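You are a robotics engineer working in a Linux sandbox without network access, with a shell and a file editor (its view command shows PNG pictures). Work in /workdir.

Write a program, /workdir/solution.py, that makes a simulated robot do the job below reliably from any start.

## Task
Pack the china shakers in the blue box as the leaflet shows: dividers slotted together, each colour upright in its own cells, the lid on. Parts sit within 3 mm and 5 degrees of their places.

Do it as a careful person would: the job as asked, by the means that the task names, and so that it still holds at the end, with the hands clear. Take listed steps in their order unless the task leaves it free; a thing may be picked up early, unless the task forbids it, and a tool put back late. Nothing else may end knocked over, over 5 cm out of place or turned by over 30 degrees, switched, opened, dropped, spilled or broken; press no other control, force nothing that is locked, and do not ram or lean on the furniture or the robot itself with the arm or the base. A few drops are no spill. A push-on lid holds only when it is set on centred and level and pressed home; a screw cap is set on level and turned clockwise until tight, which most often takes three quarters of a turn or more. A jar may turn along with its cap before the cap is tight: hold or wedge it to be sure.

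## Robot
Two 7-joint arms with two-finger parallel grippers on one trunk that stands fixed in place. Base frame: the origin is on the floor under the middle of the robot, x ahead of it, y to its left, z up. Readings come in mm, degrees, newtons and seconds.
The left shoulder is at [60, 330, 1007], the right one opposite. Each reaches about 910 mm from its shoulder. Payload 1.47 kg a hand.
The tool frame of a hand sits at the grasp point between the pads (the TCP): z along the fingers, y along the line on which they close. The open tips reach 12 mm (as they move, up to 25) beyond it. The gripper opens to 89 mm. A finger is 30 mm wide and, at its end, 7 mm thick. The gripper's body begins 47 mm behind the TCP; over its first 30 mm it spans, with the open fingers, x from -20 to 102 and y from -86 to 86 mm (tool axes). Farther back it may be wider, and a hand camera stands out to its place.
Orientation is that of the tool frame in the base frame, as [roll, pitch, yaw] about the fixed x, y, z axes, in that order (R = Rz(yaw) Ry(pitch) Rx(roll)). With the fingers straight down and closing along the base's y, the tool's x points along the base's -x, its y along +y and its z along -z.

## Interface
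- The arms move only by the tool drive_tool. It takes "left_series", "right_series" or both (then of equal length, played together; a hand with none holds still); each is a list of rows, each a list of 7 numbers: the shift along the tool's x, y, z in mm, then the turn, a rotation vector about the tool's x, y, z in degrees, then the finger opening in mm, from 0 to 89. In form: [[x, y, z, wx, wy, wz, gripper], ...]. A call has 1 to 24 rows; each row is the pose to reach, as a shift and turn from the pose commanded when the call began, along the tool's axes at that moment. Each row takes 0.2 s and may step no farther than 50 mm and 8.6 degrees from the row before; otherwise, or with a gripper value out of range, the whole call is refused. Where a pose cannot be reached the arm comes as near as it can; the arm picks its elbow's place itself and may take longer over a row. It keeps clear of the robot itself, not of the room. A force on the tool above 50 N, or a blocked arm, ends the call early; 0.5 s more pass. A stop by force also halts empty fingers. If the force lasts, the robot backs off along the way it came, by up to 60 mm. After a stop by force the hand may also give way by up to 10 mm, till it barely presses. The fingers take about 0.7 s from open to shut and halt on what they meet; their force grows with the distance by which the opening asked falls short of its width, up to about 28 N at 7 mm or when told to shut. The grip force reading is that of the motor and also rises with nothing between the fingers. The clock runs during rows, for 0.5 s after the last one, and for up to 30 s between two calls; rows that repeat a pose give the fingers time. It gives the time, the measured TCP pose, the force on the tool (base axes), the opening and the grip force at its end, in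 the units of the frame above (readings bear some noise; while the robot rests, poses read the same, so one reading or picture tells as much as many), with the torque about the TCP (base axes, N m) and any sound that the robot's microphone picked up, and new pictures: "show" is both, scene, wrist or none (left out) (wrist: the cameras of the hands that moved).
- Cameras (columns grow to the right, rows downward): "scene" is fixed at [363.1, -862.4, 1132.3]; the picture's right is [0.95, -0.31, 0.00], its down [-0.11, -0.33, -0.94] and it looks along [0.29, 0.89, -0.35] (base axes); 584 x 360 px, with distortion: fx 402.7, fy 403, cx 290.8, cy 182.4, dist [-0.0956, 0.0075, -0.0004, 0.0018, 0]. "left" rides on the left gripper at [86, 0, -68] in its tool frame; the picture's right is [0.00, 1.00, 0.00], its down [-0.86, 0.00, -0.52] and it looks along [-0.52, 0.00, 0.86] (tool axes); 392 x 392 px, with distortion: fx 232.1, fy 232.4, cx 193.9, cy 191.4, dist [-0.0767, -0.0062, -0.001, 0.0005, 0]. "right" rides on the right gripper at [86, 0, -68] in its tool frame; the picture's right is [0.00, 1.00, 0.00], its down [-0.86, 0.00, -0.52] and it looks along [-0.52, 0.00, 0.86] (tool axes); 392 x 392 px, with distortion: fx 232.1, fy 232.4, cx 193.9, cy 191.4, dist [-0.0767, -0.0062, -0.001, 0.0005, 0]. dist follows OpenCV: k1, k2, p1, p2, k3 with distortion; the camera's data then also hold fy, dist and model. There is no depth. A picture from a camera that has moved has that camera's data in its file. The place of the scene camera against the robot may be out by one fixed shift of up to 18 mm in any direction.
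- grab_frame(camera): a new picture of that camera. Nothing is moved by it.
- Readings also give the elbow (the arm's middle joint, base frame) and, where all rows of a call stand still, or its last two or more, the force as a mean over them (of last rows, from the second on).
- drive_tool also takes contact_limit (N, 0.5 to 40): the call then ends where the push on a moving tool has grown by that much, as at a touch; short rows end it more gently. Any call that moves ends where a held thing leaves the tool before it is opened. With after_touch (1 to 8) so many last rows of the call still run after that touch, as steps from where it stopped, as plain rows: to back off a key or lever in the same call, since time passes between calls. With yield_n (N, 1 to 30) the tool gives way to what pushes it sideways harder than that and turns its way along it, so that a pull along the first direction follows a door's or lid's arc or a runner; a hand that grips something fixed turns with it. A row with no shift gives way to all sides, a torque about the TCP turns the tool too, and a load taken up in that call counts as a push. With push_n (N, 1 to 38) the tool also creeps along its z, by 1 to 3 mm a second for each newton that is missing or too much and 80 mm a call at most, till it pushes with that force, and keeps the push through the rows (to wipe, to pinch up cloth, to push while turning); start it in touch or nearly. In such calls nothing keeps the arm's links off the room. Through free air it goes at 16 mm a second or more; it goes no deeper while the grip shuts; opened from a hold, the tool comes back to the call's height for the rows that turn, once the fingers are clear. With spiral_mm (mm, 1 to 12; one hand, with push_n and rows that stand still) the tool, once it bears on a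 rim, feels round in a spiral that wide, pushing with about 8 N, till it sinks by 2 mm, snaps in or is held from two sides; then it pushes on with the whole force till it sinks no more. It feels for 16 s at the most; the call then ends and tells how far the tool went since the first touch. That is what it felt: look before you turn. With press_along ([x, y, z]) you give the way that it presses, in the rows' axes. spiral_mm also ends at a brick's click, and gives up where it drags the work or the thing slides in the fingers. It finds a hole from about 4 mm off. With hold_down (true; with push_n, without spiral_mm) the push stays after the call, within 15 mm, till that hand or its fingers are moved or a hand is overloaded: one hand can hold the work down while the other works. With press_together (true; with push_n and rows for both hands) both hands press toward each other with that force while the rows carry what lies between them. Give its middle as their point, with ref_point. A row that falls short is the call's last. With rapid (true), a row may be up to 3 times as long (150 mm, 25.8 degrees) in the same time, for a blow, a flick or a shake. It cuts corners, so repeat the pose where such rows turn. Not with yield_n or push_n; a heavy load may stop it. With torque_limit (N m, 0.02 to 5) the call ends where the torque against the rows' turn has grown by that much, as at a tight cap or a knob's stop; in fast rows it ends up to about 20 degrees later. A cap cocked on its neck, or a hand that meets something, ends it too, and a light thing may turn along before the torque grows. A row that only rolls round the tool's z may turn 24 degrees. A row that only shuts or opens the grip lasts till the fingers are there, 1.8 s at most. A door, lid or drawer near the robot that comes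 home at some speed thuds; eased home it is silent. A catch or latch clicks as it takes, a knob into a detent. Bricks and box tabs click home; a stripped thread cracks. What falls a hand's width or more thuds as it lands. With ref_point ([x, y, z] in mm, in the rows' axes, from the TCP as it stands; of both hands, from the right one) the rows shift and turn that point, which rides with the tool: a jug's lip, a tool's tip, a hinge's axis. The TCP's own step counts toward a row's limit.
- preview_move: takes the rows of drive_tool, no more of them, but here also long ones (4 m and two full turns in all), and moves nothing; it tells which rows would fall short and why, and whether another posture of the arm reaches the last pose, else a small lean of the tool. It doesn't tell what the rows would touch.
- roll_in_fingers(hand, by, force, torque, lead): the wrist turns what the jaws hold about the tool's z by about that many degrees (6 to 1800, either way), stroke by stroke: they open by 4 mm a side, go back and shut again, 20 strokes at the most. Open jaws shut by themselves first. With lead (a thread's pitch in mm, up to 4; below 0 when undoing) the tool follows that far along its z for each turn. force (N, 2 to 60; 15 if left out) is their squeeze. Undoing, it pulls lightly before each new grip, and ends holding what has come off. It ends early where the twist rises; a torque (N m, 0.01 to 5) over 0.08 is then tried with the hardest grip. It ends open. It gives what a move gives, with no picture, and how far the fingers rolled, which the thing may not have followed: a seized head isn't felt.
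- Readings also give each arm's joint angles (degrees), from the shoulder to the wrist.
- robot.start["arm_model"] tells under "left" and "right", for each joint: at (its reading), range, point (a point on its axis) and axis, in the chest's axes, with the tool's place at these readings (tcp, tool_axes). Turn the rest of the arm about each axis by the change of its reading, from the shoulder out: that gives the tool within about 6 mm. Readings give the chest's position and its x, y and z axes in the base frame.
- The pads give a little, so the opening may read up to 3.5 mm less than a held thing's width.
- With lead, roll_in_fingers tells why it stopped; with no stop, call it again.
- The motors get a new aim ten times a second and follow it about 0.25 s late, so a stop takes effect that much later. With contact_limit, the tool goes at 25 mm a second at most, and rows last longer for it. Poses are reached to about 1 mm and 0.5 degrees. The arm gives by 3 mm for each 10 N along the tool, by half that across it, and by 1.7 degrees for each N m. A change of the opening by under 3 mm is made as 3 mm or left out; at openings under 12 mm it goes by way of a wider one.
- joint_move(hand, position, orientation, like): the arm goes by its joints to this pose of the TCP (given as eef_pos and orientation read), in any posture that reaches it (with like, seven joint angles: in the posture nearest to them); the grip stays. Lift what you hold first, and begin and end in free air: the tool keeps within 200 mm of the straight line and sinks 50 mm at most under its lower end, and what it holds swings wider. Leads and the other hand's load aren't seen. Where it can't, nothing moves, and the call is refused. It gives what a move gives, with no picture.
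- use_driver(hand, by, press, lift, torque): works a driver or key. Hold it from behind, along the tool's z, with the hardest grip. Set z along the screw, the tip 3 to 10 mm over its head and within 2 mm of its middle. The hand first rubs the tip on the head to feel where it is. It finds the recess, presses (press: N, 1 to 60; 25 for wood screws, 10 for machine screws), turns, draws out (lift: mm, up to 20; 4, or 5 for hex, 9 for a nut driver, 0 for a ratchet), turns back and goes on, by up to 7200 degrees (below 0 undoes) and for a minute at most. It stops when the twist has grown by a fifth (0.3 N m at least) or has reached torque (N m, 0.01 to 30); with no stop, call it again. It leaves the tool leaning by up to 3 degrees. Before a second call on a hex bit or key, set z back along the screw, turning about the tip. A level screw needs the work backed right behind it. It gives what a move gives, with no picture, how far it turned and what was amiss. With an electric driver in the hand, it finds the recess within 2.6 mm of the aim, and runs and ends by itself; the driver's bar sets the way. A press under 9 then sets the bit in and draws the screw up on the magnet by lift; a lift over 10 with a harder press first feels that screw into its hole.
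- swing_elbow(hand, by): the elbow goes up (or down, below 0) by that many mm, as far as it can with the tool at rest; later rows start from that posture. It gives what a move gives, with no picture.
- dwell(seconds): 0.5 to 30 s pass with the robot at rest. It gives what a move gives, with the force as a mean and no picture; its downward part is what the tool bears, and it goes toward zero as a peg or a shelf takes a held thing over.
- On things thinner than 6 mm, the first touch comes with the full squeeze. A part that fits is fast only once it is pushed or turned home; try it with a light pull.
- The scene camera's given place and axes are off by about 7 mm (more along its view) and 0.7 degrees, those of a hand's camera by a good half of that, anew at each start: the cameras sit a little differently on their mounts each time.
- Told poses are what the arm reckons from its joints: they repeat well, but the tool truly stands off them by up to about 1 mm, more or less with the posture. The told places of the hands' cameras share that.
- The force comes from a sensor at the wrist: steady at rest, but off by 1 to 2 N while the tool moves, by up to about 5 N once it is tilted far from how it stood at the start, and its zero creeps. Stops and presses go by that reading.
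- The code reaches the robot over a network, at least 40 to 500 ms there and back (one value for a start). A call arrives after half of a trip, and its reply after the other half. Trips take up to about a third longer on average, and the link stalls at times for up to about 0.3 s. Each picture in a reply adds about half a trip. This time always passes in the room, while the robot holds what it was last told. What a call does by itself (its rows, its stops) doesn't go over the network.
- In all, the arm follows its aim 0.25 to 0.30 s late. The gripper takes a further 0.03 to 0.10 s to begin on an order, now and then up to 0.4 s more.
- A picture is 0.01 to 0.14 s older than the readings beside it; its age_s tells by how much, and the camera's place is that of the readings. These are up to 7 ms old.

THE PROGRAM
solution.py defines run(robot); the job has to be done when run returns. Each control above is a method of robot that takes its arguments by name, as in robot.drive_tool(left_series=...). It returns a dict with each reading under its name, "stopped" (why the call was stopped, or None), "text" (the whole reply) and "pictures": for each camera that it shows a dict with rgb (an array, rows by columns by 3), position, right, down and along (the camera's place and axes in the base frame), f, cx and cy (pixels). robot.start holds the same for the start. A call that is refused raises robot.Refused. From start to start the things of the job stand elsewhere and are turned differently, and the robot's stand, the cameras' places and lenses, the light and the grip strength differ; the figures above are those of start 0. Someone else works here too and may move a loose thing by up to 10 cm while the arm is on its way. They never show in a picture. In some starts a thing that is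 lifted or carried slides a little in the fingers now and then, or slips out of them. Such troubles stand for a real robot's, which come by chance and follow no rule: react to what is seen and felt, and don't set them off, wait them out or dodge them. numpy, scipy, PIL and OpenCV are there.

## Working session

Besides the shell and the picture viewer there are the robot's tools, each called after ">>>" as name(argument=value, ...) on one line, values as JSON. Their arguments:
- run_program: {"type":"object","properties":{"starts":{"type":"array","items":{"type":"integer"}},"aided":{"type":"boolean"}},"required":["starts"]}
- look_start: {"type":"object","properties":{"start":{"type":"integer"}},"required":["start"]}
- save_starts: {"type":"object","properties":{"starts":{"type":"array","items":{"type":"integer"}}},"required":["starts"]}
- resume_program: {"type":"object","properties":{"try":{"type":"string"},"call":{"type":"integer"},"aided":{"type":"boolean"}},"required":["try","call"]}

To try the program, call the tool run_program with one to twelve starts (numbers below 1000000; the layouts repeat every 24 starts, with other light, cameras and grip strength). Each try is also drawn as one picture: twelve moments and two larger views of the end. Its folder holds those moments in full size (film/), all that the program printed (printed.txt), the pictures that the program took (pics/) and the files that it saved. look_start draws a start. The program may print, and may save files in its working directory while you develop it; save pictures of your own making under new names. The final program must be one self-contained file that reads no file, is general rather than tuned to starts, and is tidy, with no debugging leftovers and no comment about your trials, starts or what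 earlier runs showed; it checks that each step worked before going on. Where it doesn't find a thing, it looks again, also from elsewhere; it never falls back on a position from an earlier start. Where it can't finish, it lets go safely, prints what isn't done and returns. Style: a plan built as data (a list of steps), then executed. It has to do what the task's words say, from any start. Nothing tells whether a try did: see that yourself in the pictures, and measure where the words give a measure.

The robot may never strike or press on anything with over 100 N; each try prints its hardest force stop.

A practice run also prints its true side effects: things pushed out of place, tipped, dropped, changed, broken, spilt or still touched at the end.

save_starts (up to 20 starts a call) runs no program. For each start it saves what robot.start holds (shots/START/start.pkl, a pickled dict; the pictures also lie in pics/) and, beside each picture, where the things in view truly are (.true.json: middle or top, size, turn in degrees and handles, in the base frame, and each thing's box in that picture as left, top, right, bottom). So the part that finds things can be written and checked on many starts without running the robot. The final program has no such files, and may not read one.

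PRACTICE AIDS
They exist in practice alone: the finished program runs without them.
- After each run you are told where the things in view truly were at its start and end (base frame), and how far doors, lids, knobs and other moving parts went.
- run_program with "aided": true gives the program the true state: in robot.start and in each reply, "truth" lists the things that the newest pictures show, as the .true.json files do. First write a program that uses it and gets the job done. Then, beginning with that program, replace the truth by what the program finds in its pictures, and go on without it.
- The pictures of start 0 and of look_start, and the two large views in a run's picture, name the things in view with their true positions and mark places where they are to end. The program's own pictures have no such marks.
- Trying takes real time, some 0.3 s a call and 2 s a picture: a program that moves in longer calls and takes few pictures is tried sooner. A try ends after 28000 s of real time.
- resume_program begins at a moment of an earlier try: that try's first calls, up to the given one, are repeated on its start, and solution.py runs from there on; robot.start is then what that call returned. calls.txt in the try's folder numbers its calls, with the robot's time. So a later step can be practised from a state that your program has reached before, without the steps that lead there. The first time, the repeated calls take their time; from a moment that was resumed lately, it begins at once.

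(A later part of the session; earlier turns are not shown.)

```bash
cd /workdir && cat dev/p1_geometry.py dev/p2_view.py dev/p4_table.py
```

```text
import functools
import itertools
from collections import namedtuple

import cv2
import numpy as np
from scipy import ndimage
from scipy.linalg import block_diag
from scipy.spatial import ConvexHull
from scipy.spatial.transform import Rotation

inv = np.linalg.inv
norm = np.linalg.norm
UP = np.array([0.0, 0.0, 1.0])


class Trouble(Exception):
    """A step did not go as planned."""


# --------------------------------------------------------------------------
# Poses: 4 x 4 matrices in mm, angles in degrees
# --------------------------------------------------------------------------

def frame(axes=np.eye(3), origin=(0, 0, 0)):
    pose = np.eye(4)
    pose[:3, :3], pose[:3, 3] = axes, origin
    return pose


def shift(x=0.0, y=0.0, z=0.0):
    return frame(origin=(x, y, z))


def turn(x=0.0, y=0.0, z=0.0):
    return frame(Rotation.from_rotvec([x, y, z], degrees=True).as_matrix())


def apply(pose, points):
    return np.asarray(points, float) @ pose[:3, :3].T + pose[:3, 3]


def turn_of(pose):
    return Rotation.from_matrix(pose[:3, :3]).as_rotvec(degrees=True)


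def unit(vectors):
    return vectors / np.maximum(norm(vectors, axis=-1, keepdims=True), 1e-9)


def wrap(angle):
    return (angle + 180) % 360 - 180


def bearing(vectors):
    return np.degrees(np.arctan2(vectors[..., 1], vectors[..., 0]))


def polar(angle, length=1.0):
    return length * np.array([np.cos(np.radians(angle)), np.sin(np.radians(angle))])


def angle_between(a, b):
    return np.degrees(np.arccos(np.clip(unit(a) @ unit(b), -1, 1)))


def tipping(axis):
    """The least turn that takes the vertical to this axis."""
    hinge = np.cross(UP, axis)
    return turn(*unit(hinge) * angle_between(UP, axis))


def about(point, motion):
    return shift(*point) @ motion @ shift(*-point)


def raised(pose, height):
    return shift(z=height) @ pose


def apart(a, b):
    """Distance and angle between two poses."""
    return norm(a[:3, 3] - b[:3, 3]), norm(turn_of(inv(a) @ b))


def corners(low, high):
    return np.array(list(itertools.product(*zip(low, high))), float)


# --------------------------------------------------------------------------
# Shapes: each gives distances, what it hides, and the outline to look for
# --------------------------------------------------------------------------

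Outline = namedtuple('Outline', 'points tangents inward tones')


class Blocks:
    """A shape made of blocks.  Each edge is (from, to, way into its face,
    normal of that face, normal of the next face if only seen as a silhouette, tone)."""

    def __init__(self, blocks, edges=(), spacing=5.0):
        self.low, self.high = (np.array(side, float) for side in zip(*blocks))
        self.middle = (self.low.min(0) + self.high.max(0)) / 2
        self.radius = norm(self.high.max(0) - self.middle)
        rows, self.tones = [], []
        for start, end, inward, facing, beyond, tone in edges:
            count = max(5, int(norm(end - start) / spacing))
            for part in (np.arange(count) + 0.5) / count:
                rows.append([start + part * (end - start), unit(end - start), inward, facing, beyond])
                self.tones.append(tone)
        self.edges, self.tones = np.array(rows, float).reshape(-1, 5, 3), np.array(self.tones)

    def distance(self, points):
        beyond = np.maximum(self.low - points[:, None], points[:, None] - self.high)
        return (norm(np.maximum(beyond, 0), axis=2) + np.minimum(beyond.max(2), 0)).min(1)

    def hides(self, points, eye):
        rays = points - eye
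        rays = np.where(np.abs(rays) < 1e-6, 1e-6, rays)[:, None]
        a, b = (self.low + 0.2 - eye) / rays, (self.high - 0.2 - eye) / rays
        enter, leave = np.minimum(a, b).max(2), np.maximum(a, b).min(2)
        return ((enter < leave) & (enter < 1) & (leave > 0)).any(1)

    def outline(self, eye):
        points, tangents, inward, facing, beyond = self.edges.transpose(1, 0, 2)
        sight = unit(eye - points)
        seen = ((sight * facing).sum(1) > 0.1) & ((sight * beyond).sum(1) <= 0)
        seen[seen] = ~self.hides(points[seen] + 0.3 * facing[seen], eye)
        return Outline(points[seen], tangents[seen], inward[seen], self.tones[seen])

    @functools.lru_cache(None)
    def skin(self, spacing):
        return np.vstack([hull_points(corners(low, high), spacing) for low, high in zip(self.low, self.high)])


def face_edges(low, high, axis, side, tone, silhouette=True, hole=False):
    """The four edges of one face of a block, or of a hole in a face."""
    axes, ends = np.eye(3), np.array([low, high], float)
    edges = []
    for across, end in itertools.product([k for k in range(3) if k != axis], (0, 1)):
        start, stop = ends.copy()
        start[axis] = stop[axis] = ends[side, axis]
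        start[across] = stop[across] = ends[end, across]
        outward = axes[across] * (2 * end - 1)
        edges.append((start, stop, outward if hole else -outward, axes[axis] * (2 * side - 1),
                      outward * silhouette, tone))
    return edges


def block_edges(low, high, tone):
    return [edge for axis in range(3) for side in (0, 1) for edge in face_edges(low, high, axis, side, tone)]


def hull_points(eight, spacing):
    """Points all over the faces of a six-sided body."""
    body = eight.reshape(2, 2, 2, 3)
    counts = [2 + int(norm(np.diff(body, axis=k), axis=-1).max() / spacing) for k in range(3)]
    grid = np.stack(np.meshgrid(*[np.linspace(0, 1, n) for n in counts], indexing='ij'), -1).reshape(-1, 3)
    grid = grid[((grid == 0) | (grid == 1)).any(1)]
    a, b, c = np.stack([1 - grid, grid], -1).transpose(1, 0, 2)
    return np.einsum('ni,nj,nk,ijkd->nd', a, b, c, body)


class Turned:
    """A shape that is round about its z, given by (height, radius) from the foot up, with a gold band."""

    def __init__(self, tone, profile, band, creases):
        self.tone, self.band, self.creases = tone, band, creases
        self.z, self.r = np.array(profile, float).T
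        self.height = self.z[-1]
        self.middle = UP * self.height / 2
        self.radius = np.hypot(self.r, self.z - self.height / 2).max()
        slopes = unit(np.stack([np.diff(self.z), -np.diff(self.r)], 1))
        self.normals = np.vstack([[0, -1], slopes, [0, 1]])

    def width_at(self, z):
        return np.interp(z, self.z, self.r)

    def distance(self, points):
        z = points[..., 2]
        side = np.hypot(points[..., 0], points[..., 1]) - self.width_at(z)
        end = np.maximum(-z, z - self.height)
        return np.hypot(np.maximum(side, 0), np.maximum(end, 0)) + np.minimum(np.maximum(side, end), 0)

    def pierced(self, points, eye, beyond):
        rays = unit(points - eye)
        depths = (rays @ (self.middle - eye))[:, None] + np.linspace(-self.radius, self.radius, 41)
        inside = self.distance(eye + depths[..., None] * rays[:, None]) < -0.3
        return (inside & (beyond | (depths < norm(points - eye, axis=1)[:, None]))).any(1)

    def hides(self, points, eye):
        return self.pierced(points, eye, False)

    def outline(self, eye):
        far, towards = max(np.hypot(*eye[:2]), 1e-6), np.arctan2(eye[1], eye[0])
        rows = []
        ring = np.radians(np.arange(4, 360, 8)) + towards
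        for k, (z, r) in enumerate(zip(self.z, self.r)):
            below, above = self.normals[k], self.normals[k + 1]
            sight = np.stack([far * np.cos(ring - towards) - r, np.full(len(ring), eye[2] - z)], 1)
            if below[0] * above[1] > below[1] * above[0]:
                rim = (sight @ below) * (sight @ above) < 0
                rows += [(a, r, z, 1, 0, 0, *unit(below + above)) for a in ring[rim]]
            if k + 1 < len(self.z):
                cosine = (r - above[1] * (eye[2] - z) / above[0]) / far
                heights = np.arange(z + 1, self.z[k + 1] - 0.5, 2.0) if abs(cosine) < 1 else ()
                rows += [(towards + side * np.arccos(cosine), self.width_at(h), h, 0, -above[1], above[0], *above)
                         for h in heights for side in (-1, 1)]
        kinds = [self.tone] * len(rows)
        for kind, z in (('band', self.band), ('crease', self.height), *(('crease', z) for z in self.creases)):
            r = self.width_at(z) + 0.3 * (kind == 'band')
            sight = unit(np.stack([far * np.cos(ring - towards) - r, np.full(len(ring), eye[2] - z), far * np.sin(ring - towards)], 1))
            faces = self.normals[np.searchsorted(self.z, (z - 0.1, z + 0.1))]
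            shown = (sight[:, :2] @ faces.T > 0.1).all(1)
            rows += [(a, r, z, 1, 0, 0, *unit(faces.sum(0))) for a in ring[shown]]
            kinds += [kind] * shown.sum()
        a, r, z, t_round, t_out, t_up, n_out, n_up = np.array(rows).reshape(-1, 8).T[..., None]
        out, kinds = np.hstack([np.cos(a), np.sin(a), 0 * a]), np.array(kinds)
        points = r * out + z * UP
        tangents = t_round * np.cross(UP, out) + t_out * out + t_up * UP
        inward = -(n_out * out + n_up * UP)
        seen = ~self.pierced(points, eye, (kinds == self.tone)[:, None])
        return Outline(points[seen], tangents[seen], inward[seen], kinds[seen])

    @functools.lru_cache(None)
    def skin(self, spacing):
        heights = np.union1d(self.z, np.arange(0, self.height, spacing))
        ring = np.linspace(0, 2 * np.pi, int(120 / spacing), endpoint=False)
        return np.array([(r * np.cos(a), r * np.sin(a), z) for z, r in zip(heights, self.width_at(heights)) for a in ring])


# --------------------------------------------------------------------------
# Pictures
# --------------------------------------------------------------------------

TABLE = 740.0
GREY = np.array([4.85, 0.06, -0.05])
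MOUNT = shift(86.5, 0, -67.8) @ turn(y=-31.13) @ turn(z=90)

# Ranges of brightness, green against red and blue against green, measured against the table top.
TONES = {
    'table': ((-0.5, 0.5), (-0.04, 0.04), (-0.06, 0.06)),
    'red': ((-1.6, 0.4), (-3.0, -0.62), (-0.52, 0.2)),
    'yellow': ((-1.0, 0.7), (-0.48, -0.1), (-3.0, -0.66)),
    'blue': ((-1.15, 0.4), (-0.3, 0.45), (0.26, 2.0)),
    'green': ((-1.5, 0.3), (-0.1, 2.0), (-2.0, -0.22)),
    'white': ((-0.25, 2.0), (-0.2, -0.05), (-0.17, 0.14)),
    'black': ((-4.0, -0.42), (-0.42, 0.03), (-0.42, 0.18)),
    'cream': ((-0.5, 2.0), (-0.18, -0.06), (-0.2, -0.03)),
    'pale': ((-0.6, 2.0), (-0.22, -0.02), (-0.22, 0.1)),
    'navy': ((-4.0, -0.45), (0.06, 0.8), (0.04, 0.42)),
    'wood': ((-2.5, 0.5), (-0.55, -0.2), (-0.68, -0.17)),
    'card': ((-2.5, -0.4), (-0.58, -0.22), (-0.7, -0.17)),
    'tab': ((-2.0, -0.3), (-0.75, -0.3), (-0.22, 0.05)),
}


def camera_pose(picture):
    axes = np.array([picture['right'], picture['down'], picture['along']], float).T
    return frame(Rotation.from_matrix(axes).as_matrix(), picture['position'])


def sample(image, pixels):
    """The image's values at pixel places of any shape."""
    flat = pixels.reshape(-1, 2).astype(np.float32)
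    padded = np.vstack([flat, np.zeros((256 - len(flat) % 256, 2), np.float32)]).reshape(-1, 256, 2)
    values = cv2.remap(image, padded, None, cv2.INTER_LINEAR, borderValue=0)
    return values.reshape(-1, *image.shape[2:])[:len(flat)].reshape(pixels.shape[:-1] + image.shape[2:])


def shades(rgb, blur):
    """Brightness, green against red, and blue against green, as logarithms."""
    red, green, blue = np.log(cv2.GaussianBlur(rgb, (0, 0), blur) + 4).transpose(2, 0, 1)
    return np.dstack([(red + green + blue) / 3, green - red, blue - green])


class Lens:
    def __init__(self, picture):
        self.focal = np.array([picture['f'], picture.get('fy', picture['f'])])
        self.centre = np.array([picture['cx'], picture['cy']])
        self.distortion = picture.get('dist', np.zeros(5))
        self.size = picture['rgb'].shape[:2]

    def project(self, points):
        """Pixel places of points given in the camera's frame; far outside for those behind it."""
        flat = points[..., :2] / np.maximum(points[..., 2:], 1e-3)
        flat = flat / np.maximum(norm(flat, axis=-1, keepdims=True) / 1.65, 1)
        x, y = flat[..., 0], flat[..., 1]
        k1, k2, p1, p2, k3 = self.distortion
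        r2 = x * x + y * y
        scale = 1 + r2 * (k1 + r2 * (k2 + r2 * k3))
        bent = np.stack([x * scale + 2 * p1 * x * y + p2 * (r2 + 2 * x * x),
                         y * scale + 2 * p2 * x * y + p1 * (r2 + 2 * y * y)], -1)
        return np.where(points[..., 2:] > 5, bent * self.focal + self.centre, -1000.0)


class View:
    """One picture of a hand's camera."""

    def __init__(self, hand, picture):
        self.hand, self.gap = hand, hand.gap
        self.told = camera_pose(picture)
        self.rgb = picture['rgb'].astype(np.float32)
        self.open = hand.open_field()
        self.shades = (shades(self.rgb, 0.7) - self.table_shade()).astype(np.float32)
        self.tones = {}

    def table_shade(self):
        """The table top's colour, which all others are measured against: the greenest grey in a wide view."""
        pixels = shades(self.rgb, 1.5)[::3, ::3][self.open[::3, ::3] > 0]
        pixels = pixels[(np.abs(pixels - GREY) < (0.6, 0.14, 0.13)).all(1)]
        known, wide = self.hand.table_shade, self.told[2, 3] > TABLE + 280 and len(pixels) > 600
        shade = np.median(pixels[np.argsort(-pixels[:, 1])[:600]], axis=0) if wide else known
        for width in (0.03, 0.025, 0.025, 0.025):
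            alike = pixels[norm((pixels - shade)[:, 1:] * (1, 0.6), axis=1) < width]
            if len(alike) < 250:
                return known
            shade = np.median(alike, axis=0)
        if shade[1] < known[1] - 0.025:
            return known
        if wide:
            self.hand.table_shade = shade
        return shade

    @property
    def pose(self):
        return shift(*self.hand.offset) @ self.told @ self.hand.fix

    @property
    def tool(self):
        return shift(*self.hand.offset) @ self.told @ inv(MOUNT)

    @property
    def eye(self):
        return self.pose[:3, 3]

    def project(self, points):
        return self.hand.lens.project(apply(inv(self.pose), points))

    def shows(self, points):
        return sample(self.open, self.project(points)) > 0.99

    def tone(self, name):
        """How well each pixel has this tone, from 0 to 1."""
        if name not in self.tones:
            low, high = np.array(TONES[name], np.float32).T
            soft = np.minimum((high - low) / 2, (0.2, 0.08, 0.08)).astype(np.float32)
            within = np.minimum(self.shades - low, high - self.shades) / soft + 0.5
            self.tones[name] = within.clip(0, 1).min(2)
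        return self.tones[name]

    def tone_at(self, name, points):
        return sample(self.tone(name), self.project(points))


# --------------------------------------------------------------------------
# The table
# --------------------------------------------------------------------------

class Region:
    """The convex hull of points on the floor plan."""

    def __init__(self, points):
        self.sides = ConvexHull(points[:, :2]).equations

    def depth(self, points):
        """How far inside the points lie."""
        return -(points[..., :2] @ self.sides[:, :2].T + self.sides[:, 2]).max(-1)


class Table:
    """What the pictures so far tell of the table top, on a grid."""

    STEP = 10.0

    def __init__(self, hands):
        self.shoulders = np.array([hand.shoulder for hand in hands])
        x, y = np.meshgrid(np.arange(0, 1100, self.STEP), np.arange(-1000, 1100, self.STEP), indexing='ij')
        self.grid = np.dstack([x, y, np.full(x.shape, TABLE)])
        self.cells = np.zeros(x.shape, bool)
        self.top = self.room = None
        self.renew()

    def renew(self):
        """Forget what was seen on the table, but not where the table is."""
        self.seen, self.bare = np.zeros(self.cells.shape), np.zeros(self.cells.shape)
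        self.sights = [np.zeros(self.grid.shape)]

    def add(self, view):
        seen = view.shows(self.grid) & (norm(self.grid - view.eye, axis=2) < 750)
        self.seen += seen
        self.bare += seen * view.tone_at('table', self.grid)
        self.sights.append(unit(view.eye - self.grid) * (seen & (norm(self.grid - view.eye, axis=2) < 500))[..., None])
        patches, count = ndimage.label(ndimage.binary_opening(self.bare > 0.45 * self.seen))
        sizes = np.bincount(patches.ravel())
        self.extend((patches > 0) & (sizes[patches] > 60))

    def bears(self, thing):
        self.extend((thing.distance(self.grid.reshape(-1, 3) + 2 * UP) < 0).reshape(self.cells.shape))

    def extend(self, cells):
        self.cells = self.cells | cells
        if self.cells.any():
            self.top = Region(self.grid[self.cells])
            self.room = Region(np.vstack([self.grid[self.cells], self.shoulders * (0, 1.5, 0)]))

    def wanted(self):
        """Places in reach that are not known to be empty, how much each is wanted, and from where it was seen."""
        inside = self.top.depth(self.grid)
        near = norm(self.grid[..., None, :2] - self.shoulders[:, :2], axis=-1).min(-1) < 880
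        sights = np.array(self.sights)
        count = sights.any(-1).sum(0)
        empty = self.bare > 0.7 * self.seen
        need = np.where(inside > 15, np.where(empty, 0.4 * (count < 2), 0.75 ** count * (count < 6)),
                        (inside > -100) * (self.seen == 0))
        chosen = (need > 0) & near
        chosen[::2], chosen[:, ::2] = False, False
        return self.grid[chosen], need[chosen], sights[:, chosen]


def gain(hand, pose, field, places, need, sights):
    """How much new a picture from this pose would tell of these places."""
    camera = pose @ MOUNT
    rays = camera[:3, 3] - places
    shown = sample(field, hand.lens.project(apply(inv(camera), places + 20 * UP))) * (norm(rays, axis=1) < 480)
    novelty = np.degrees(np.arccos((sights * unit(rays)).sum(-1).max(0).clip(-1, 1))).clip(0, 35) / 35
    return (shown * need * novelty).sum()


def lookouts(hand, table):
    """Poses high over the table, clear of whatever stands around it."""
    side = np.sign(hand.shoulder[1])
    poses = [hand.over(side * heading, distance, 290, spin, lean) for heading in range(-36, 61, 12)
             for distance in (420, 500, 580, 660) for spin in (-100, 0, 100) for lean in (5, 20, 35)]
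    return [pose for pose in poses if hand.slack(pose) > 10 and table.room.depth(pose[:3, 3]) > 220
            and side * pose[1, 3] > -100]
```

```bash
cd /workdir && cat dev/p5_fit.py dev/p6_shapes.py dev/p7_find.py; cat ed.py lib.py
```

```text
# --------------------------------------------------------------------------
# Fitting shapes to pictures
# --------------------------------------------------------------------------

# For each kind of edge: the tone on its inner side, and whether that side is the lighter (1) or darker (-1) one.
EDGES = {'rim': ('pale', 1), 'crest': ('wood', 1), 'card': ('wood', -1), 'top': ('wood', 0), 'navy': ('navy', 0), 'tab': ('tab', 0),
         'red': ('red', 0), 'yellow': ('yellow', 0), 'blue': ('blue', 0), 'green': ('green', 0),
         'white': ('white', 0), 'black': ('black', -1), 'finger': ('black', -1)}

# A shaker's glaze mirrors its surroundings for about so many mm inside its outline.
GLAZE = 4.0

# What its gold band has more and less of than the glaze: red, green and blue.
GOLD = np.array([1.0, 0.4, -1.4])

Trace = namedtuple('Trace', 'thing view points normals places scores')


class Thing:
    def __init__(self, name, pose, shape=None):
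        self.name, self.shape, self.pose = name, shape or SHAPES[name], pose
        self.packed = None

    @property
    def middle(self):
        return apply(self.pose, self.shape.middle)

    @property
    def tilt(self):
        return angle_between(self.pose[:3, 2], UP)

    def at(self, pose):
        return Thing(self.name, pose, self.shape)

    def skin(self, spacing=8):
        return apply(self.pose, self.shape.skin(spacing))

    def distance(self, points):
        return self.shape.distance(apply(inv(self.pose), points))

    def hides(self, points, eye):
        rays = unit(points - eye)
        hidden = norm(np.cross(rays, self.middle - eye), axis=1) < self.shape.radius
        if hidden.any():
            back = inv(self.pose)
            hidden[hidden] = self.shape.hides(apply(back, points[hidden]), apply(back, eye))
        return hidden

    def nudge(self, twist):
        self.pose = shift(*twist[:3]) @ about(self.middle, turn(*twist[3:])) @ self.pose


def visible(points, view, others):
    seen = view.shows(points)
    for other in others:
        if seen.any():
            seen[seen] = ~other.hides(points[seen], view.eye)
    return seen


def trace(thing, view, others, reach):
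    """The three likeliest edges across each point of the thing's outline, within `reach` pixels."""
    outline = thing.shape.outline(apply(inv(thing.pose), view.eye))
    seen = np.ones(len(outline.points), bool)
    if others is not None:
        seen = visible(apply(thing.pose, outline.points), view, [other for other in others if other is not thing])
    if seen.sum() < 6:
        return None
    points, tangents, inward, kinds = (part[seen] for part in outline)
    pixels, along, into = (view.project(apply(thing.pose, points + step)) for step in (0, tangents / 2, inward / 2))
    along = unit(along - pixels)
    normals = along[:, ::-1] * (1, -1)
    normals *= np.where((normals * (into - pixels)).sum(1, keepdims=True) < 0, -1, 1)
    offsets = np.arange(-reach - 3, reach + 3.1, 0.5)
    grid = (pixels[:, None, None] + normals[:, None, None] * offsets[:, None, None]
            + along[:, None, None] * np.array([[-1], [0], [1]]))
    strips = sample(view.rgb, grid).mean(2)
    slopes = ndimage.gaussian_filter1d(strips, 1.3, axis=1, order=1)
    contrast, lighter = norm(slopes, axis=2), slopes.sum(2)
    ridges = -ndimage.gaussian_filter1d(strips[kinds == 'band'] @ GOLD, 1.8, axis=1, order=2)
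    contrast[kinds == 'band'] = 3 * np.maximum(ridges, 0)
    scores = contrast / (contrast + 4)
    for kind in set(kinds) & set(EDGES):
        tone, sign = EDGES[kind]
        rows = kinds == kind
        glaze = GLAZE * view.hand.lens.focal[0] / norm(thing.middle - view.eye) * (kind in SHAKERS)
        shares = [sample(view.tone(tone), grid[rows, :, 1] + depth * normals[rows, None]) for depth in (-2.5, -1.5, 1, 2, max(glaze, 2))]
        inner, outer = np.max(shares[2:], 0), np.min(shares[:2], 0)
        scores[rows] *= (0.15 + 0.85 * inner) * (np.where(sign * lighter[rows] > 0, 1, 0.1) if sign else 1 - 0.6 * outer)
    scores *= (contrast > np.roll(contrast, 1, 1)) & (contrast >= np.roll(contrast, -1, 1)) & (np.abs(offsets) <= reach)
    best = np.argsort(-scores, axis=1)[:, :3]
    before, peak, after = (np.take_along_axis(np.roll(contrast, k, 1), best, 1) for k in (1, 0, -1))
    exact = offsets[best] + 0.25 * np.clip((after - before) / np.maximum(2 * peak - before - after, 1e-6), -1, 1)
    return Trace(thing, view, points, normals, (normals * pixels).sum(1, keepdims=True) + exact,
                 np.take_along_axis(scores, best, 1))


def misses(found, spread):
    """For each point of a trace, the way in pixels to its edge, and that edge's weight."""
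    pixels = found.view.project(apply(found.thing.pose, found.points))
    ways = found.places - (found.normals * pixels).sum(1, keepdims=True)
    weights = found.scores / (1 + (ways / spread) ** 2) ** 2
    best = weights.argmax(1)[:, None]
    return np.take_along_axis(ways, best, 1)[:, 0], np.take_along_axis(weights, best, 1)[:, 0]


def levers(found):
    """How each point's place across its edge changes with the thing's pose and with the camera's."""
    pose, camera = found.thing.pose, found.view.pose
    points = apply(inv(camera) @ pose, found.points)
    moved = found.view.hand.lens.project(points + 0.1 * np.vstack([np.zeros(3), np.eye(3)])[:, None])
    slope = ((moved[1:] - moved[0]) * found.normals).sum(-1).T / 0.1
    own = slope @ camera[:3, :3].T
    return (np.hstack([own, np.radians(np.cross(apply(pose, found.points) - found.thing.middle, own))]),
            -np.hstack([slope, np.radians(np.cross(points, slope)), own * (found.thing.name != 'fingers')]))


def finger_marks(gap):
    """Edges of the wide open or shut fingers: they tell where the camera sits on its hand."""
    x, y, z = np.eye(3)
    lines = [((15, 2, 22.75), (15, 5.5, 22.75), -z), ((15, 6.07, 8), (15, 6.07, 21), -y),
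             ((15, 7.5, 5.25), (15, 11.3, 5.25), -z), ((15, 11.77, -12), (15, 11.77, 4), -y)]
    if gap > 45:
        lines = [((-10, 0.16, 11), (10, 0.16, 11), y), ((15, 2.5, 10.65), (15, 6.5, 10.65), -z),
                 ((15, 7.56, -3), (15, 7.56, 10), -y), ((-15, 0.27, -25), (-15, 0.27, 5), y)]
    out = y * gap / 2 * (gap > 45)
    return Blocks([((0, 0, 50), (1, 1, 51))],
                  [((start + out) * mirror, (end + out) * mirror, inward * mirror, x, 0 * x, 'finger')
                   for start, end, inward in lines for mirror in ((1, 1, 1), (1, -1, 1))], 1.0)


def doubt(shifts, turns, axes=np.eye(3), pivot=(0, 0, 0)):
    """The stiffness of a pose that may be out by about so many mm along, and degrees about, axes through the pivot."""
    lever = np.eye(6)
    lever[:3, 3:] = np.radians(np.cross(np.eye(3), pivot)).T
    return lever.T @ block_diag(*[axes @ np.diag(np.array(sizes, float) ** -2) @ axes.T for sizes in (shifts, turns)]) @ lever


ON_TABLE = doubt((20, 20, 0.5), (0.01, 0.01, 10))
LEVEL = doubt((10, 10, 5), (0.01, 0.01, 5))
LOOSE = doubt((20, 20, 10), (10, 10, 10))
AT_REST = doubt((5, 5, 0.7), (0.5, 0.5, 3))
MEASURED = doubt((1, 1, 0.7), (0.3, 0.3, 0.5))
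CAMERA = block_diag(doubt((4, 4, 4), (0.5, 0.5, 0.5)), np.eye(3) / 1.5 ** 2)


def fit(freedom, views, others=(), reaches=(6, 3, 2), hands=()):
    """Move things, each as its doubt allows, and the cameras of `hands`, till outlines lie on edges."""
    movers = {**freedom, **{hand: CAMERA for hand in hands}}
    stiffness = block_diag(*movers.values())
    ends = np.cumsum([len(block) for block in movers.values()])
    slots = {mover: np.arange(end - len(movers[mover]), end) for mover, end in zip(movers, ends)}
    moved = np.zeros(len(stiffness))
    for hand in hands:
        moved[slots[hand]] = np.r_[hand.fix[:3, 3], turn_of(hand.fix), hand.offset]
    for reach in reaches:
        traces = [trace(thing, view, others, reach) for thing in freedom for view in views]
        traces += [trace(Thing('fingers', view.tool, finger_marks(view.gap)), view, None, reach)
                   for view in views if view.hand in hands and not 1 < view.gap < 88]
        traces = [found for found in traces if found]
        for spread in (reach, 0.7 * reach, 0.5 * reach, 0.5 * reach):
            normal, pull = stiffness.copy(), -stiffness @ moved
            for found in traces:
                ways, weights = misses(found, spread)
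                weights = weights * min(1.0, np.sqrt(40 / len(ways)))
                parts = [(slots[mover], lever) for mover, lever in zip((found.thing, found.view.hand), levers(found))
                         if mover in slots]
                index, lever = (np.hstack(part) for part in zip(*parts))
                normal[np.ix_(index, index)] += lever.T @ (lever * weights[:, None])
                pull[index] += lever.T @ (ways * weights)
            step = np.linalg.solve(normal, pull)
            moved += step
            for mover in movers:
                mover.nudge(step[slots[mover]])


def filling(thing, views, others=()):
    """The share of a shaker's side that shows its colour."""
    core = thing.middle + 0.7 * (thing.skin(10) - thing.middle)
    rest = [other for other in others if other is not thing]
    tones = np.concatenate([view.tone_at(thing.name, core[visible(core, view, rest)]) for view in views])
    return tones.mean() if len(tones) else 0.0


def support(thing, views, others=()):
    """The share of the thing's outline that lies on fitting edges, and the number of points that tell so."""
    traces = [trace(thing, view, others, 2) for view in views]
    weights = np.concatenate([misses(found, 1.8)[1] for found in traces if found] or [[]])
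    return (np.minimum(weights / 0.4, 1).mean() if len(weights) else 0.0), len(weights)


def locate(thing, freedom, views, others, reaches=(4, 3, 2)):
    """Fit a thing from where it is thought to be and from all round there, and take the best fit."""
    others = [other for other in others if other is not thing]
    guesses = [thing.at(shift(*offset) @ thing.pose) for offset in [(0, 0)] + [polar(angle, 4) for angle in range(0, 360, 60)]]
    for guess in guesses:
        fit({guess: freedom}, views, others, reaches)
    thing.pose = max(guesses, key=lambda guess: support(guess, views, others)[0] - 0.008 * norm(guess.middle - thing.middle)).pose


# --------------------------------------------------------------------------
# The parts: each has its origin under its middle, x along its length and z up
# --------------------------------------------------------------------------

FLOOR, RIM, LEDGE, BOARD, PITCH = 4.0, 46.0, 26.0, 8.0, 49.0
LID_TOP, TAB_TOP = 46.7, 66.2


def slab(x, y, bottom, top):
    return (-x, -y, bottom), (x, y, top)


def walls(x, y, thickness, bottom, top):
    return [((-x, -y, bottom), (thickness - x, y, top)), ((x - thickness, -y, bottom), (x, y, top)),
            ((-x, -y, bottom), (x, thickness - y, top)), ((-x, y - thickness, bottom), (x, y, top))]


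def box_shape():
    edges = face_edges(*slab(101.05, 77.05, 0, RIM), 2, 1, 'rim', silhouette=False)
    edges += face_edges(*slab(97.85, 73.85, 0, RIM), 2, 1, 'rim', silhouette=False, hole=True)
    edges += block_edges(*slab(104.7, 80.7, 0, LEDGE), 'navy')
    return Blocks(walls(101, 77, 3, 0, RIM) + walls(104.7, 80.7, 6, 0, LEDGE) + [slab(101, 77, 0, FLOOR)], edges)


def divider_shape(length, top_slots=()):
    """A strip of card; its crest is broken by the slots, and bevelled at them and at the ends."""
    x, y, z = np.eye(3)
    half = length / 2
    cuts = [(-half, 3)] + [(slot + side * 1.9, 2) for slot in top_slots for side in (-1, 1)] + [(half, 3)]
    blocks, edges = [slab(half, 1.5, 3, 37), slab(half - 3, 1.5, 0, 37)], []

    def across(point):
        return point - y, point + y

    for (start, first), (end, last) in zip(cuts[::2], cuts[1::2]):
        blocks.append(((start + first, -1.5, 36), (end - last, 1.5, 40)))
        for side in (-y, y):
            ends = [1.5 * side + 40 * z + x * along for along in (start + 3, end - 3)]
            edges += [(*ends, -side, z, side, 'top'), (*ends, -side, z, -side, 'crest')]
        for along, bevel, out in ((start, first, -x), (end, last, x)):
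            corner, slope, kind = along * x + 40 * z, unit(z + out), 'top' if abs(along) == half else 'crest'
            upper, lower = across(corner - bevel * out), across(corner - bevel * z)
            edges += [(*upper, -out, z, slope, kind), (*upper, -out, out - z, 0 * x, 'crest'),
                      (*lower, z - out, slope, out, kind), (*lower, z - out, out, out - z, 'crest')]
    for out in (-x, x):
        edges.append((*across(half * out + 3 * z), z - out, out + 0.1 * z, 0 * x, 'top'))
    for side in (-y, y):
        edges.append((1.5 * side - x * (half - 3), 1.5 * side + x * (half - 3), z, side, -z, 'card'))
        for end in (-x, x):
            ends = [1.5 * side + half * end + z * height for height in (3, 37)]
            edges += [(*ends, -end, side, end, 'card'), (*ends, -side, end, side, 'card')]
    return Blocks(blocks, edges, 3.0)


def lid_shape():
    tab = slab(6.3, 21.2, LID_TOP, TAB_TOP)
    edges = block_edges(*slab(105, 81, 0, LID_TOP), 'navy') + block_edges(*tab, 'tab')
    edges += face_edges(*slab(92.85, 68.85, 0, LID_TOP), 2, 1, 'navy', silhouette=False, hole=True)
    return Blocks(walls(105, 81, 12, LID_TOP - 2, LID_TOP) + walls(105, 81, 3, 0, LID_TOP) + [tab], edges)


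LEAFLET = Blocks([((-212, 0, -150), (212, 306, 0))], face_edges((-212, 0, 0), (212, 306, 0), 2, 1, 'white', False), 8.0)
PLANK = Blocks([slab(133.3, 129.4, 0, BOARD)], block_edges(*slab(133.3, 129.4, 0, BOARD), 'top'), 8.0)
BOX = box_shape()
LID = lid_shape()
CREASES = {'red': [33.5], 'yellow': [26.5], 'green': [25]}
DIVIDERS = {'long divider': divider_shape(194, (-PITCH, 0, PITCH)), 'short divider': divider_shape(146)}
SHAKERS = {name: Turned(name, profile, 53.0, CREASES.get(name, ())) for name, profile in {
    'red': [(0, 18.3), (33.5, 18.7), (42, 11.5), (53, 11.9), (58.5, 11.5), (62, 9)],
    'yellow': [(0, 15.3), (8, 18.6), (26.5, 18.7), (44, 12.7), (53, 13.7), (59, 12.8), (62, 10)],
    'blue': [(0, 18.7), (5.3, 18.9), (7.2, 14.8), (48, 11.6), (53, 11.8), (58.3, 11.5), (62, 8.8)],
    'green': [(0, 12), (12, 18.2), (25, 17.8), (43, 10.2), (53, 11), (58.5, 10.5), (62, 8)],
    'white': [(0, 18.5), (5.2, 19), (7.2, 15.1), (53, 14.8), (58.5, 14.2), (62, 11.3)],
    'black': [(0, 15), (19, 18.5), (43.5, 14.2), (53, 15.2), (58.5, 14.6), (62, 10.5)]}.items()}
SHAPES = {'leaflet': LEAFLET, 'board': PLANK, 'box': BOX, 'lid': LID, **DIVIDERS, **SHAKERS}


# --------------------------------------------------------------------------
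# Finding things
# --------------------------------------------------------------------------

LAYERS = np.arange(0, 105, 8)


class Plan:
    """Pictures laid onto level planes: what lies in a plane falls on the same spot in all of them."""

    def __init__(self, views, low, high, step=2.5):
        self.views, self.step = views, step
        self.xy = np.dstack(np.meshgrid(*[np.arange(a, b, step) for a, b in zip(low, high)], indexing='ij'))
< truncated lines 293-335 >
...count there.
Band = namedtuple('Band', 'plan weight outer inner offset', defaults=((-9, -9), 0))


def peaks(scores, count, spacing):
    """Indices of the highest local maxima."""
    tops = np.argwhere((scores == ndimage.maximum_filter(scores, 2 * int(spacing) + 1)) & (scores > 0.05))
    return [tuple(top) for top in tops[np.argsort(-scores[tuple(tops.T)])[:count]]]


def box_guesses(plan):
    cream, navy = plan.tone('cream', RIM), plan.tone('navy', LEDGE / 2)
    pattern = [Band(cream, 1, (101, 77), (91, 67)), Band(cream, -1, (115, 91), (104, 80)), Band(navy, 1, (108, 84), (101, 77))]
    return [Thing('box', pose) for pose in plan.matches(pattern, 3, 40)]


def lid_guesses(plan):
    navy, tab = plan.tone('navy', BOARD + 44), plan.tone('tab', BOARD + 58)
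    pattern = [Band(navy, 1, (105, 81), (93, 69)), Band(navy, -0.5, (120, 96), (108, 84)),
               Band(navy, -0.5, (90, 66), (78, 54)), Band(tab, 0.5, (6, 21))]
    return [Thing('lid', raised(pose, BOARD - 2)) for pose in plan.matches(pattern, 3, 40)]


def leaflet_guesses(plan):
    low, high = plan.tone('table', 0), plan.tone('pale', 100)
    pattern = [Band(plan.tone('pale', 0) - low, 1, (212, 12), offset=12), Band(low, 1, (212, 12), offset=-12),
               Band(low, 0.5, (240, 8), (212, 8), 0), Band(high, 1, (212, 20), offset=58)]
    return [Thing('leaflet', raised(pose, 2) @ turn(x=60)) for pose in plan.matches(pattern, 3, 40, range(0, 360, 3))]


def board_guesses(plan):
    wood, table = plan.tone('wood', BOARD), plan.tone('table', BOARD)
    half = PLANK.high[0, :2]
    pattern = [Band(wood - table, 1, half, half - 20), Band(table - wood, 1, half + 20, half)]
    return [Thing('board', pose) for pose in plan.matches(pattern, 4, 60)]


def divider_guesses(plan, name):
    """Dividers that stand on a board: the light crest lies between darker strips."""
    half = SHAPES[name].high[0, 0]
    light = plan.mean(BOARD + 40, lambda view, pixels: sample(view.shades[..., 0], pixels))
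    card = plan.tone('card', BOARD + 24)
    pattern = [Band(light, 1, (half, 1.5)), Band(light, -1, (half, 6), (half, 2.5)),
               Band(card, 0.5, (half, 2), (half - 20, 2)), Band(card, -0.5, (half + 20, 2), (half + 3, 2))]
    return [Thing(name, raised(pose, BOARD)) for pose in plan.matches(pattern, 6, 14, np.arange(0, 180, 1.5))]


@functools.lru_cache(None)
def resting_poses(name):
    """Ways in which a shaker may stand, lean or lie, with its middle over the origin and its lowest point at 0."""
    shape = SHAPES[name]
    poses = [turn(z=heading) @ turn(y=tilt) @ shift(*-shape.middle)
             for tilt, count in ((0, 1), (20, 6), (58, 12), (95, 18)) for heading in np.arange(count) * 360 / count]
    return np.array([raised(pose, -apply(pose, shape.skin(8))[:, 2].min()) for pose in poses])


def shaker_guesses(plan, name, free):
    """Free spots that have the shaker's colour from all sides, each with the poses that fill it best."""
    shape = SHAPES[name]
    volume = np.dstack([plan.tone(name, height) for height in LAYERS]) * free
    cell = np.array([plan.step, plan.step, LAYERS[1]])
    near, wide = (ndimage.gaussian_filter(volume, np.array(size) / cell) for size in ((8, 8, 8), (25, 25, 8)))
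    skin = shape.skin(15)
    inner, outer = (shape.middle + (skin - shape.middle) * scale for scale in ((0.7, 0.7, 0.85), (1.4, 1.4, 1.2)))
    offsets = np.array(list(itertools.product(range(-12, 13, 4), range(-12, 13, 4), (0, BOARD, RIM - 2))))
    poses, guesses = resting_poses(name), []

    def share(points, spot):
        places = (points @ poses[:, :3, :3].transpose(0, 2, 1) + poses[:, None, :3, 3])[:, None] + offsets[:, None]
        return ndimage.map_coordinates(volume, np.moveaxis(places / cell + (*spot, 0), -1, 0), order=1).mean(2)

    for spot in peaks((near - 0.7 * wide)[..., 2:-2].max(2), 6, 22 / plan.step):
        scores = share(inner, spot) - 0.7 * share(outer, spot)
        order = np.argsort(-scores.max(1))
        reverse = next((k for k in order if poses[k, :3, 2] @ poses[order[0], :3, 2] < -0.5), 0)
        for k in {0, reverse, *order[:2]}:
            if scores[k].max() > max(0.3, 0.7 * scores.max()):
                guesses.append(Thing(name, shift(*np.r_[plan.xy[spot], TABLE] + offsets[scores[k].argmax()]) @ poses[k]))
    return guesses
def sub(f,*pairs):
    f='/workdir/dev/'+f; s=open(f).read()
    for a,b in pairs:
        assert s.count(a)==1,(f,a,s.count(a))
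        s=s.replace(a,b)
    open(f,'w').write(s)
def cut(f,a,b,new):
    f='/workdir/dev/'+f; s=open(f).read(); assert s.count(a)==1,(a,s.count(a))
    i=s.index(a); j=s.index(b,i+1) if b else len(s)
    open(f,'w').write(s[:i]+new+s[j:])
import pickle,glob,types,sys,time,cv2,numpy as np
from v import sheet
np.set_printoptions(precision=2,suppress=True,linewidth=200)
src=''.join(open(f).read() for f in sorted(glob.glob('/workdir/dev/p[0-9]*.py')))
open('/tmp/sol_all.py','w').write(src)
def LOG(*a,**k): pass
def TRUTH(p): return ""
PLACE=TRUTH
exec(compile(src,'/tmp/sol_all.py','exec'),globals())
class Fake:
    def __init__(s,start): s.start=start
def load(run,start=None):
    L=pickle.load(open(f'/workdir/runs/{run}/log.pkl','rb'))
    st=L[0][2] if L[0][0]=='start' else pickle.load(open(f'/workdir/shots/{run.split("start")[1]}/start.pkl','rb'))
    H={s:Hand(Fake(st),s) for s in ('left','right')}
    V={}
    for k,s in enumerate(H): V[-1-k]=View(H[s],st['pictures'][s]); V[-1-k].name='start'
    for i,(n,h,r,l) in enumerate(L):
        if h is None: continue
        H[h].read(l); V[i]=View(H[h],r['pictures'][h]); V[i].name=n; V[i].truth=r.get('truth')
    return H,V,L
def bgr(v): return np.ascontiguousarray(v.rgb[...,::-1]).astype(np.uint8)
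def truths(L):
    T={}
    for n,h,r,l in L:
        if n=='lift': break
        for t in r.get('truth') or []:
            c=np.array(t['centre']); k=T.setdefault(t['name'],[])
            if all(norm(c-np.array(u['centre']))>12 for u in k): k.append(t)
    return T
class Plot:
    def __init__(s,xr,yr,step=(.2,.2),n=700):
        s.xr,s.yr,s.n=xr,yr,n; s.im=np.full((n,n,3),255,np.uint8)
        for x in np.arange(np.ceil(xr[0]/step[0])*step[0],xr[1],step[0]):
            u=int(s.uv(x,0)[0]); s.im[:,u]=215; cv2.putText(s.im,f'{x:.3g}' if abs(x)>1e-6 else '0',(u+1,n-4),0,.35,(0,0,0))
        for y in np.arange(np.ceil(yr[0]/step[1])*step[1],yr[1],step[1]):
            u=int(s.uv(0,y)[1]); s.im[min(u,n-1)]=215; cv2.putText(s.im,f'{y:.3g}' if abs(y)>1e-6 else '0',(1,u-2),0,.35,(0,0,0))
    def uv(s,x,y): return (x-s.xr[0])/(s.xr[1]-s.xr[0])*s.n,(s.yr[1]-y)/(s.yr[1]-s.yr[0])*s.n
    def dots(s,x,y,c,r=1):
        for u,v in zip(*s.uv(np.array(x),np.array(y))): cv2.circle(s.im,(int(u),int(v)),r,c,-1)
COL={'red':(0,0,255),'yellow':(0,200,220),'blue':(255,0,0),'green':(0,170,0),'white':(255,0,255),'black':(0,0,0),'cream':(220,220,0),'card':(20,70,140),'navy':(120,40,0),'wood':(100,170,255),'tab':(80,0,140),'table':(150,150,150)}
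def tonemap(v):
    o=np.zeros((392,392,3))+60.
    for k in ('table','wood','card','tab','white','cream','black','navy','red','yellow','blue','green'):
        t=v.tone(k)[...,None]; o=o*(1-t)+t*np.array(COL[k])
    return o.astype(np.uint8)
def draw(v,things,sc=3,others=(),im=None):
    a=cv2.resize(bgr(v),None,fx=sc,fy=sc,interpolation=cv2.INTER_CUBIC) if im is None else im
    for t in things:
        f=trace(t,v,others,2)
        if f:
            uv=v.project(apply(t.pose,f.points)); w=misses(f,1.8)[1]
            for p,x in zip(uv,w): cv2.circle(a,tuple(((p+.5)*sc*16-8).astype(int)),10 if sc<2.5 else 18,(0,255,0) if x>.3 else (0,0,255) if x<.1 else (0,255,255),-1,cv2.LINE_AA,4)
    return a
def crop(v,things,pt,r,size=400,others=(),dots=True):
    c=v.project(np.array(pt,float)); rp=r*232/max(apply(inv(v.pose),pt)[2],30); sc=size/(2*rp)
    M=np.array([[sc,0,size/2-sc*c[0]],[0,sc,size/2-sc*c[1]]]); a=cv2.warpAffine(bgr(v),M,(size,size),flags=cv2.INTER_CUBIC)
    for t in things if dots else ():
        f=trace(t,v,others,2)
        if f:
            uv=v.project(apply(t.pose,f.points)); w=misses(f,1.8)[1]
            for p,x in zip(uv@M[:,:2].T+M[:,2],w): cv2.circle(a,tuple((p*16).astype(int)),18,(0,255,0) if x>.3 else (0,0,255) if x<.1 else (0,255,255),-1,cv2.LINE_AA,4)
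    return a
def xyyaw(T): return np.r_[T[:3,3],bearing(T[:3,0])]
from scipy.spatial import cKDTree
def measure(make,params,jobs,free=None,rounds=(3,2,2,2),sig=3.0):
    """jobs: list of (freedom dict, views, hands, others, things using make)"""
    free=free or list(params)
    for reach in rounds:
        sh=make(**params); dsh=[make(**{**params,k:params[k]+0.01}) for k in free]
        N=np.eye(len(free))/sig**2; b=np.zeros(len(free)); res=[]
        for freedom,views,hands,others,using in jobs:
            for t in using: t.shape=sh
            fit(freedom,views,others,(reach,),hands)
            movers=list(freedom)+list(hands); n=6*len(movers); P=len(free)
            A=np.zeros((n+P,n+P)); A[:n,:n]=np.diag(np.concatenate([freedom.get(m,MOUNT_DOUBT) for m in movers])**-2.); g=np.zeros(n+P)
            for t in using:
                for v in views:
                    f=trace(t,v,others,reach)
                    if not f: continue
                    w_,wt=misses(f,reach*.5); wt=wt*min(1,np.sqrt(40/len(wt))); lo,lc=levers(f); J=np.zeros((len(wt),n+P))
                    i=movers.index(t); J[:,6*i:6*i+6]=lo
                    if v.hand in movers: i=movers.index(v.hand); J[:,6*i:6*i+6]=lc
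                    eye=apply(inv(t.pose),v.eye)
                    for k,s2 in enumerate(dsh):
                        pts=s2.edges[:,0] if isinstance(s2,Blocks) else s2.outline(eye).points
                        d,ix=cKDTree(pts).query(f.points); J[:,n+k]=np.where(d<.1,((pts[ix]-f.points)*lo[:,:3]).sum(1)/0.01,0)
                    A+=J.T@(J*wt[:,None]); g+=J.T@(w_*wt); res.append(w_[wt>.05])
            K=A[n:,:n]@inv(A[:n,:n]); N+=A[n:,n:]-K@A[:n,n:]; b+=g[n:]-K@g[:n]
        d=np.linalg.solve(N,b)
        for k,x in zip(free,d): params[k]=float(params[k]+x)
    print({k:round(v,2) for k,v in params.items()},'sd',np.sqrt(np.diag(inv(N))),'rms',np.concatenate(res).std())
    return params
def fixes(H): return ' '.join(f'{h.side[0]}{np.r_[h.fix[:3,3],turn_of(h.fix)]}' for h in H.values())
def rv(v,T,o,ex,ey,xr,yr,sc,grid=10,gam=1):
    xs=np.arange(xr[0],xr[1],1/sc);ys=np.arange(yr[1],yr[0],-1/sc);X,Y=np.meshgrid(xs,ys)
    uv=v.project(apply(T,np.array(o)+X[...,None]*np.array(ex)+Y[...,None]*np.array(ey))).astype(np.float32)
    im=cv2.remap((255*(bgr(v)/255)**gam).astype(np.uint8),uv,None,cv2.INTER_CUBIC); o=im.copy()
    for x in range(int(np.ceil(xr[0]/grid))*grid,int(xr[1]),grid): u=int(round((x-xr[0])*sc)); o[:,u]=(0,255,255); cv2.putText(im,str(x),(u,10),0,.33,(0,255,255))
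    for y in range(int(np.floor(yr[1]/grid))*grid,int(yr[0]),-grid): u=int(round((yr[1]-y)*sc)); o[u]=(0,255,255); cv2.putText(im,str(y),(0,u),0,.33,(0,255,255))
    return cv2.addWeighted(im,.8,o,.2,0)
FR=(20,20,1,.1,.1,10)
def calib(run):
    H,V,L=load(run); T=truths(L); t=T['blue shaker box'][0]; ref=shift(*t['centre'][:2],740)@turn(z=t['yaw'])
    for h in H.values():
        box=Thing('box',BOX,ref); vs=[v for v in V.values() if v.hand is h and v.name!='lift' and (norm(v.eye-box.middle)<420 or v.name=='start')]
        fit({box:FR},vs,reaches=(12,8,5,3,2),hands=[h])
        if len(vs)>3:
            for v in V.values():
                if v.hand is h: v.told=shift(*ref[:3,3]-box.pose[:3,3])@v.told
    return H,V,L,T,Thing('box',BOX,ref)
def cal(run):
    import os
    f=f'/tmp/cal_{run}.pkl'
    if not os.path.exists(f):
        H,V,L,T,box=calib(run); pickle.dump(({s:h.fix for s,h in H.items()},{i:v.told for i,v in V.items()},box.pose),open(f,'wb'))
    H,V,L=load(run); fx,told,bp=pickle.load(open(f,'rb'))
    for s in H: H[s].fix=fx[s]
    for i in V: V[i].told=told[i]
    return H,V,L,truths(L),Thing('box',bp)
RUNS=[f'010_start{n}' for n in range(24,36)]
def survey(V): return [v for v in V.values() if v.name in('survey','box','start')]

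def bench_of(run):
    H,V,L,T,box=cal(run); b=Bench(Fake(L[0][2])); b.hands=list(H.values()); b.views=survey(V); b.table=Table(b.hands)
    for v in b.views: b.table.add(v)
    return b,T
def tr(T,name):
    return [t for k in T if k.startswith(name) and 'box' not in k for t in T[k]]
def stocked(run):
    b,T=bench_of(run); b.things=[Thing(n,p) for n,p in pickle.load(open(f'/tmp/things_{run}.pkl','rb'))]
    return b,T
def planview(b,extra=(),size=520):
    P=Plot((-560,760),(300,1000),(100,100),size); P.uv=lambda y,x:((760-y)/1320*size*1.6,(1000-x)/1320*size*1.6)
    P.im=np.full((int(size*1.6*700/1320),int(size*1.6),3),255,np.uint8)
    g=b.table.grid[b.table.top.depth(b.table.grid)>0]; P.dots(g[:,1],g[:,0],(215,215,215),3)
    for t in sorted(b.things,key=lambda t:t.name!='board'):
        s=t.skin(6); P.dots(s[:,1],s[:,0],COL.get(t.name,{'board':(150,200,255),'box':(200,100,0),'lid':(100,50,0)}.get(t.name,(60,90,140))),1)
    for t in extra: s=t.skin(12); P.dots(s[:,1],s[:,0],(255,0,255),0)
    return P.im
import json
def pics_of(run): return [f for f in sorted(glob.glob(f'/workdir/runs/{run}/pics/*.json'),key=lambda f:int(f.split('/')[-1].split('_')[0])) if 'true' not in f and '/000_' not in f]
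def picture(f):
    d=json.load(open(f)); d['rgb']=cv2.imread(f.replace('.json','.png'))[...,::-1].copy(); return d
class FH(Hand):
    def __init__(s,side,pic,fix,offset,gap,shade):
        s.side,s.lens,s.fix,s.offset,s.gap,s.table_shade=side,Lens(pic),fix,offset,gap,shade
_S={}
def snap(run,k):
    if run not in _S: _S[run]=pickle.load(open(f'/workdir/runs/{run}/snaps.pkl','rb')),pics_of(run)
    s=_S[run][0][k]; p=picture(_S[run][1][s['pic']-1])
    v=View(FH(s['side'],p,s['fix'],s['offset'],s['gap'],s['shade']),p); v.label=s['label']; v.truth=s['truth']
    things=[]
    for n,pose,packed,held in s['things']:
        t=Thing(n,pose); t.packed=packed; t.held=held; things.append(t)
    return v,things
def show(run,ks,sc=1.3,cols=3,out='v/a.png',names=None):
    ims=[]
    for k in ks:
        v,th=snap(run,k); a=draw(v,[t for t in th if t.name not in('board','leaflet') and (names is None or t.name in names)],sc,th); cv2.putText(a,f'{k} {v.label}'[:30],(3,14),0,.5,(0,255,255)); ims.append(a)
    sheet(ims,out,cols,1)
def replay(run,n,fixes=None):
    """A bench with the first n pictures of a run (fingers shut), without moving."""
    k=int(run.split('start')[1])%24
    st=pickle.load(open(f'/workdir/shots/{k}/start.pkl','rb'))
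    st=dict(st); st['pictures']={s:picture(f'/workdir/runs/{run}/pics/000_{s}.json') for s in ('left','right','scene')}
    b=Bench(Fake(st))
    for f in pics_of(run)[:n]:
        h=b.hands['right' in f.split('/')[-1]]; h.gap=0.0
        b.views.append(View(h,picture(f))); b.table.add(b.views[-1])
    for h,x in zip(b.hands,fixes or ()):
        h.offset=np.array(x[:3],float); h.fix=shift(*x[3:6])@turn(*x[6:])
    return b
```

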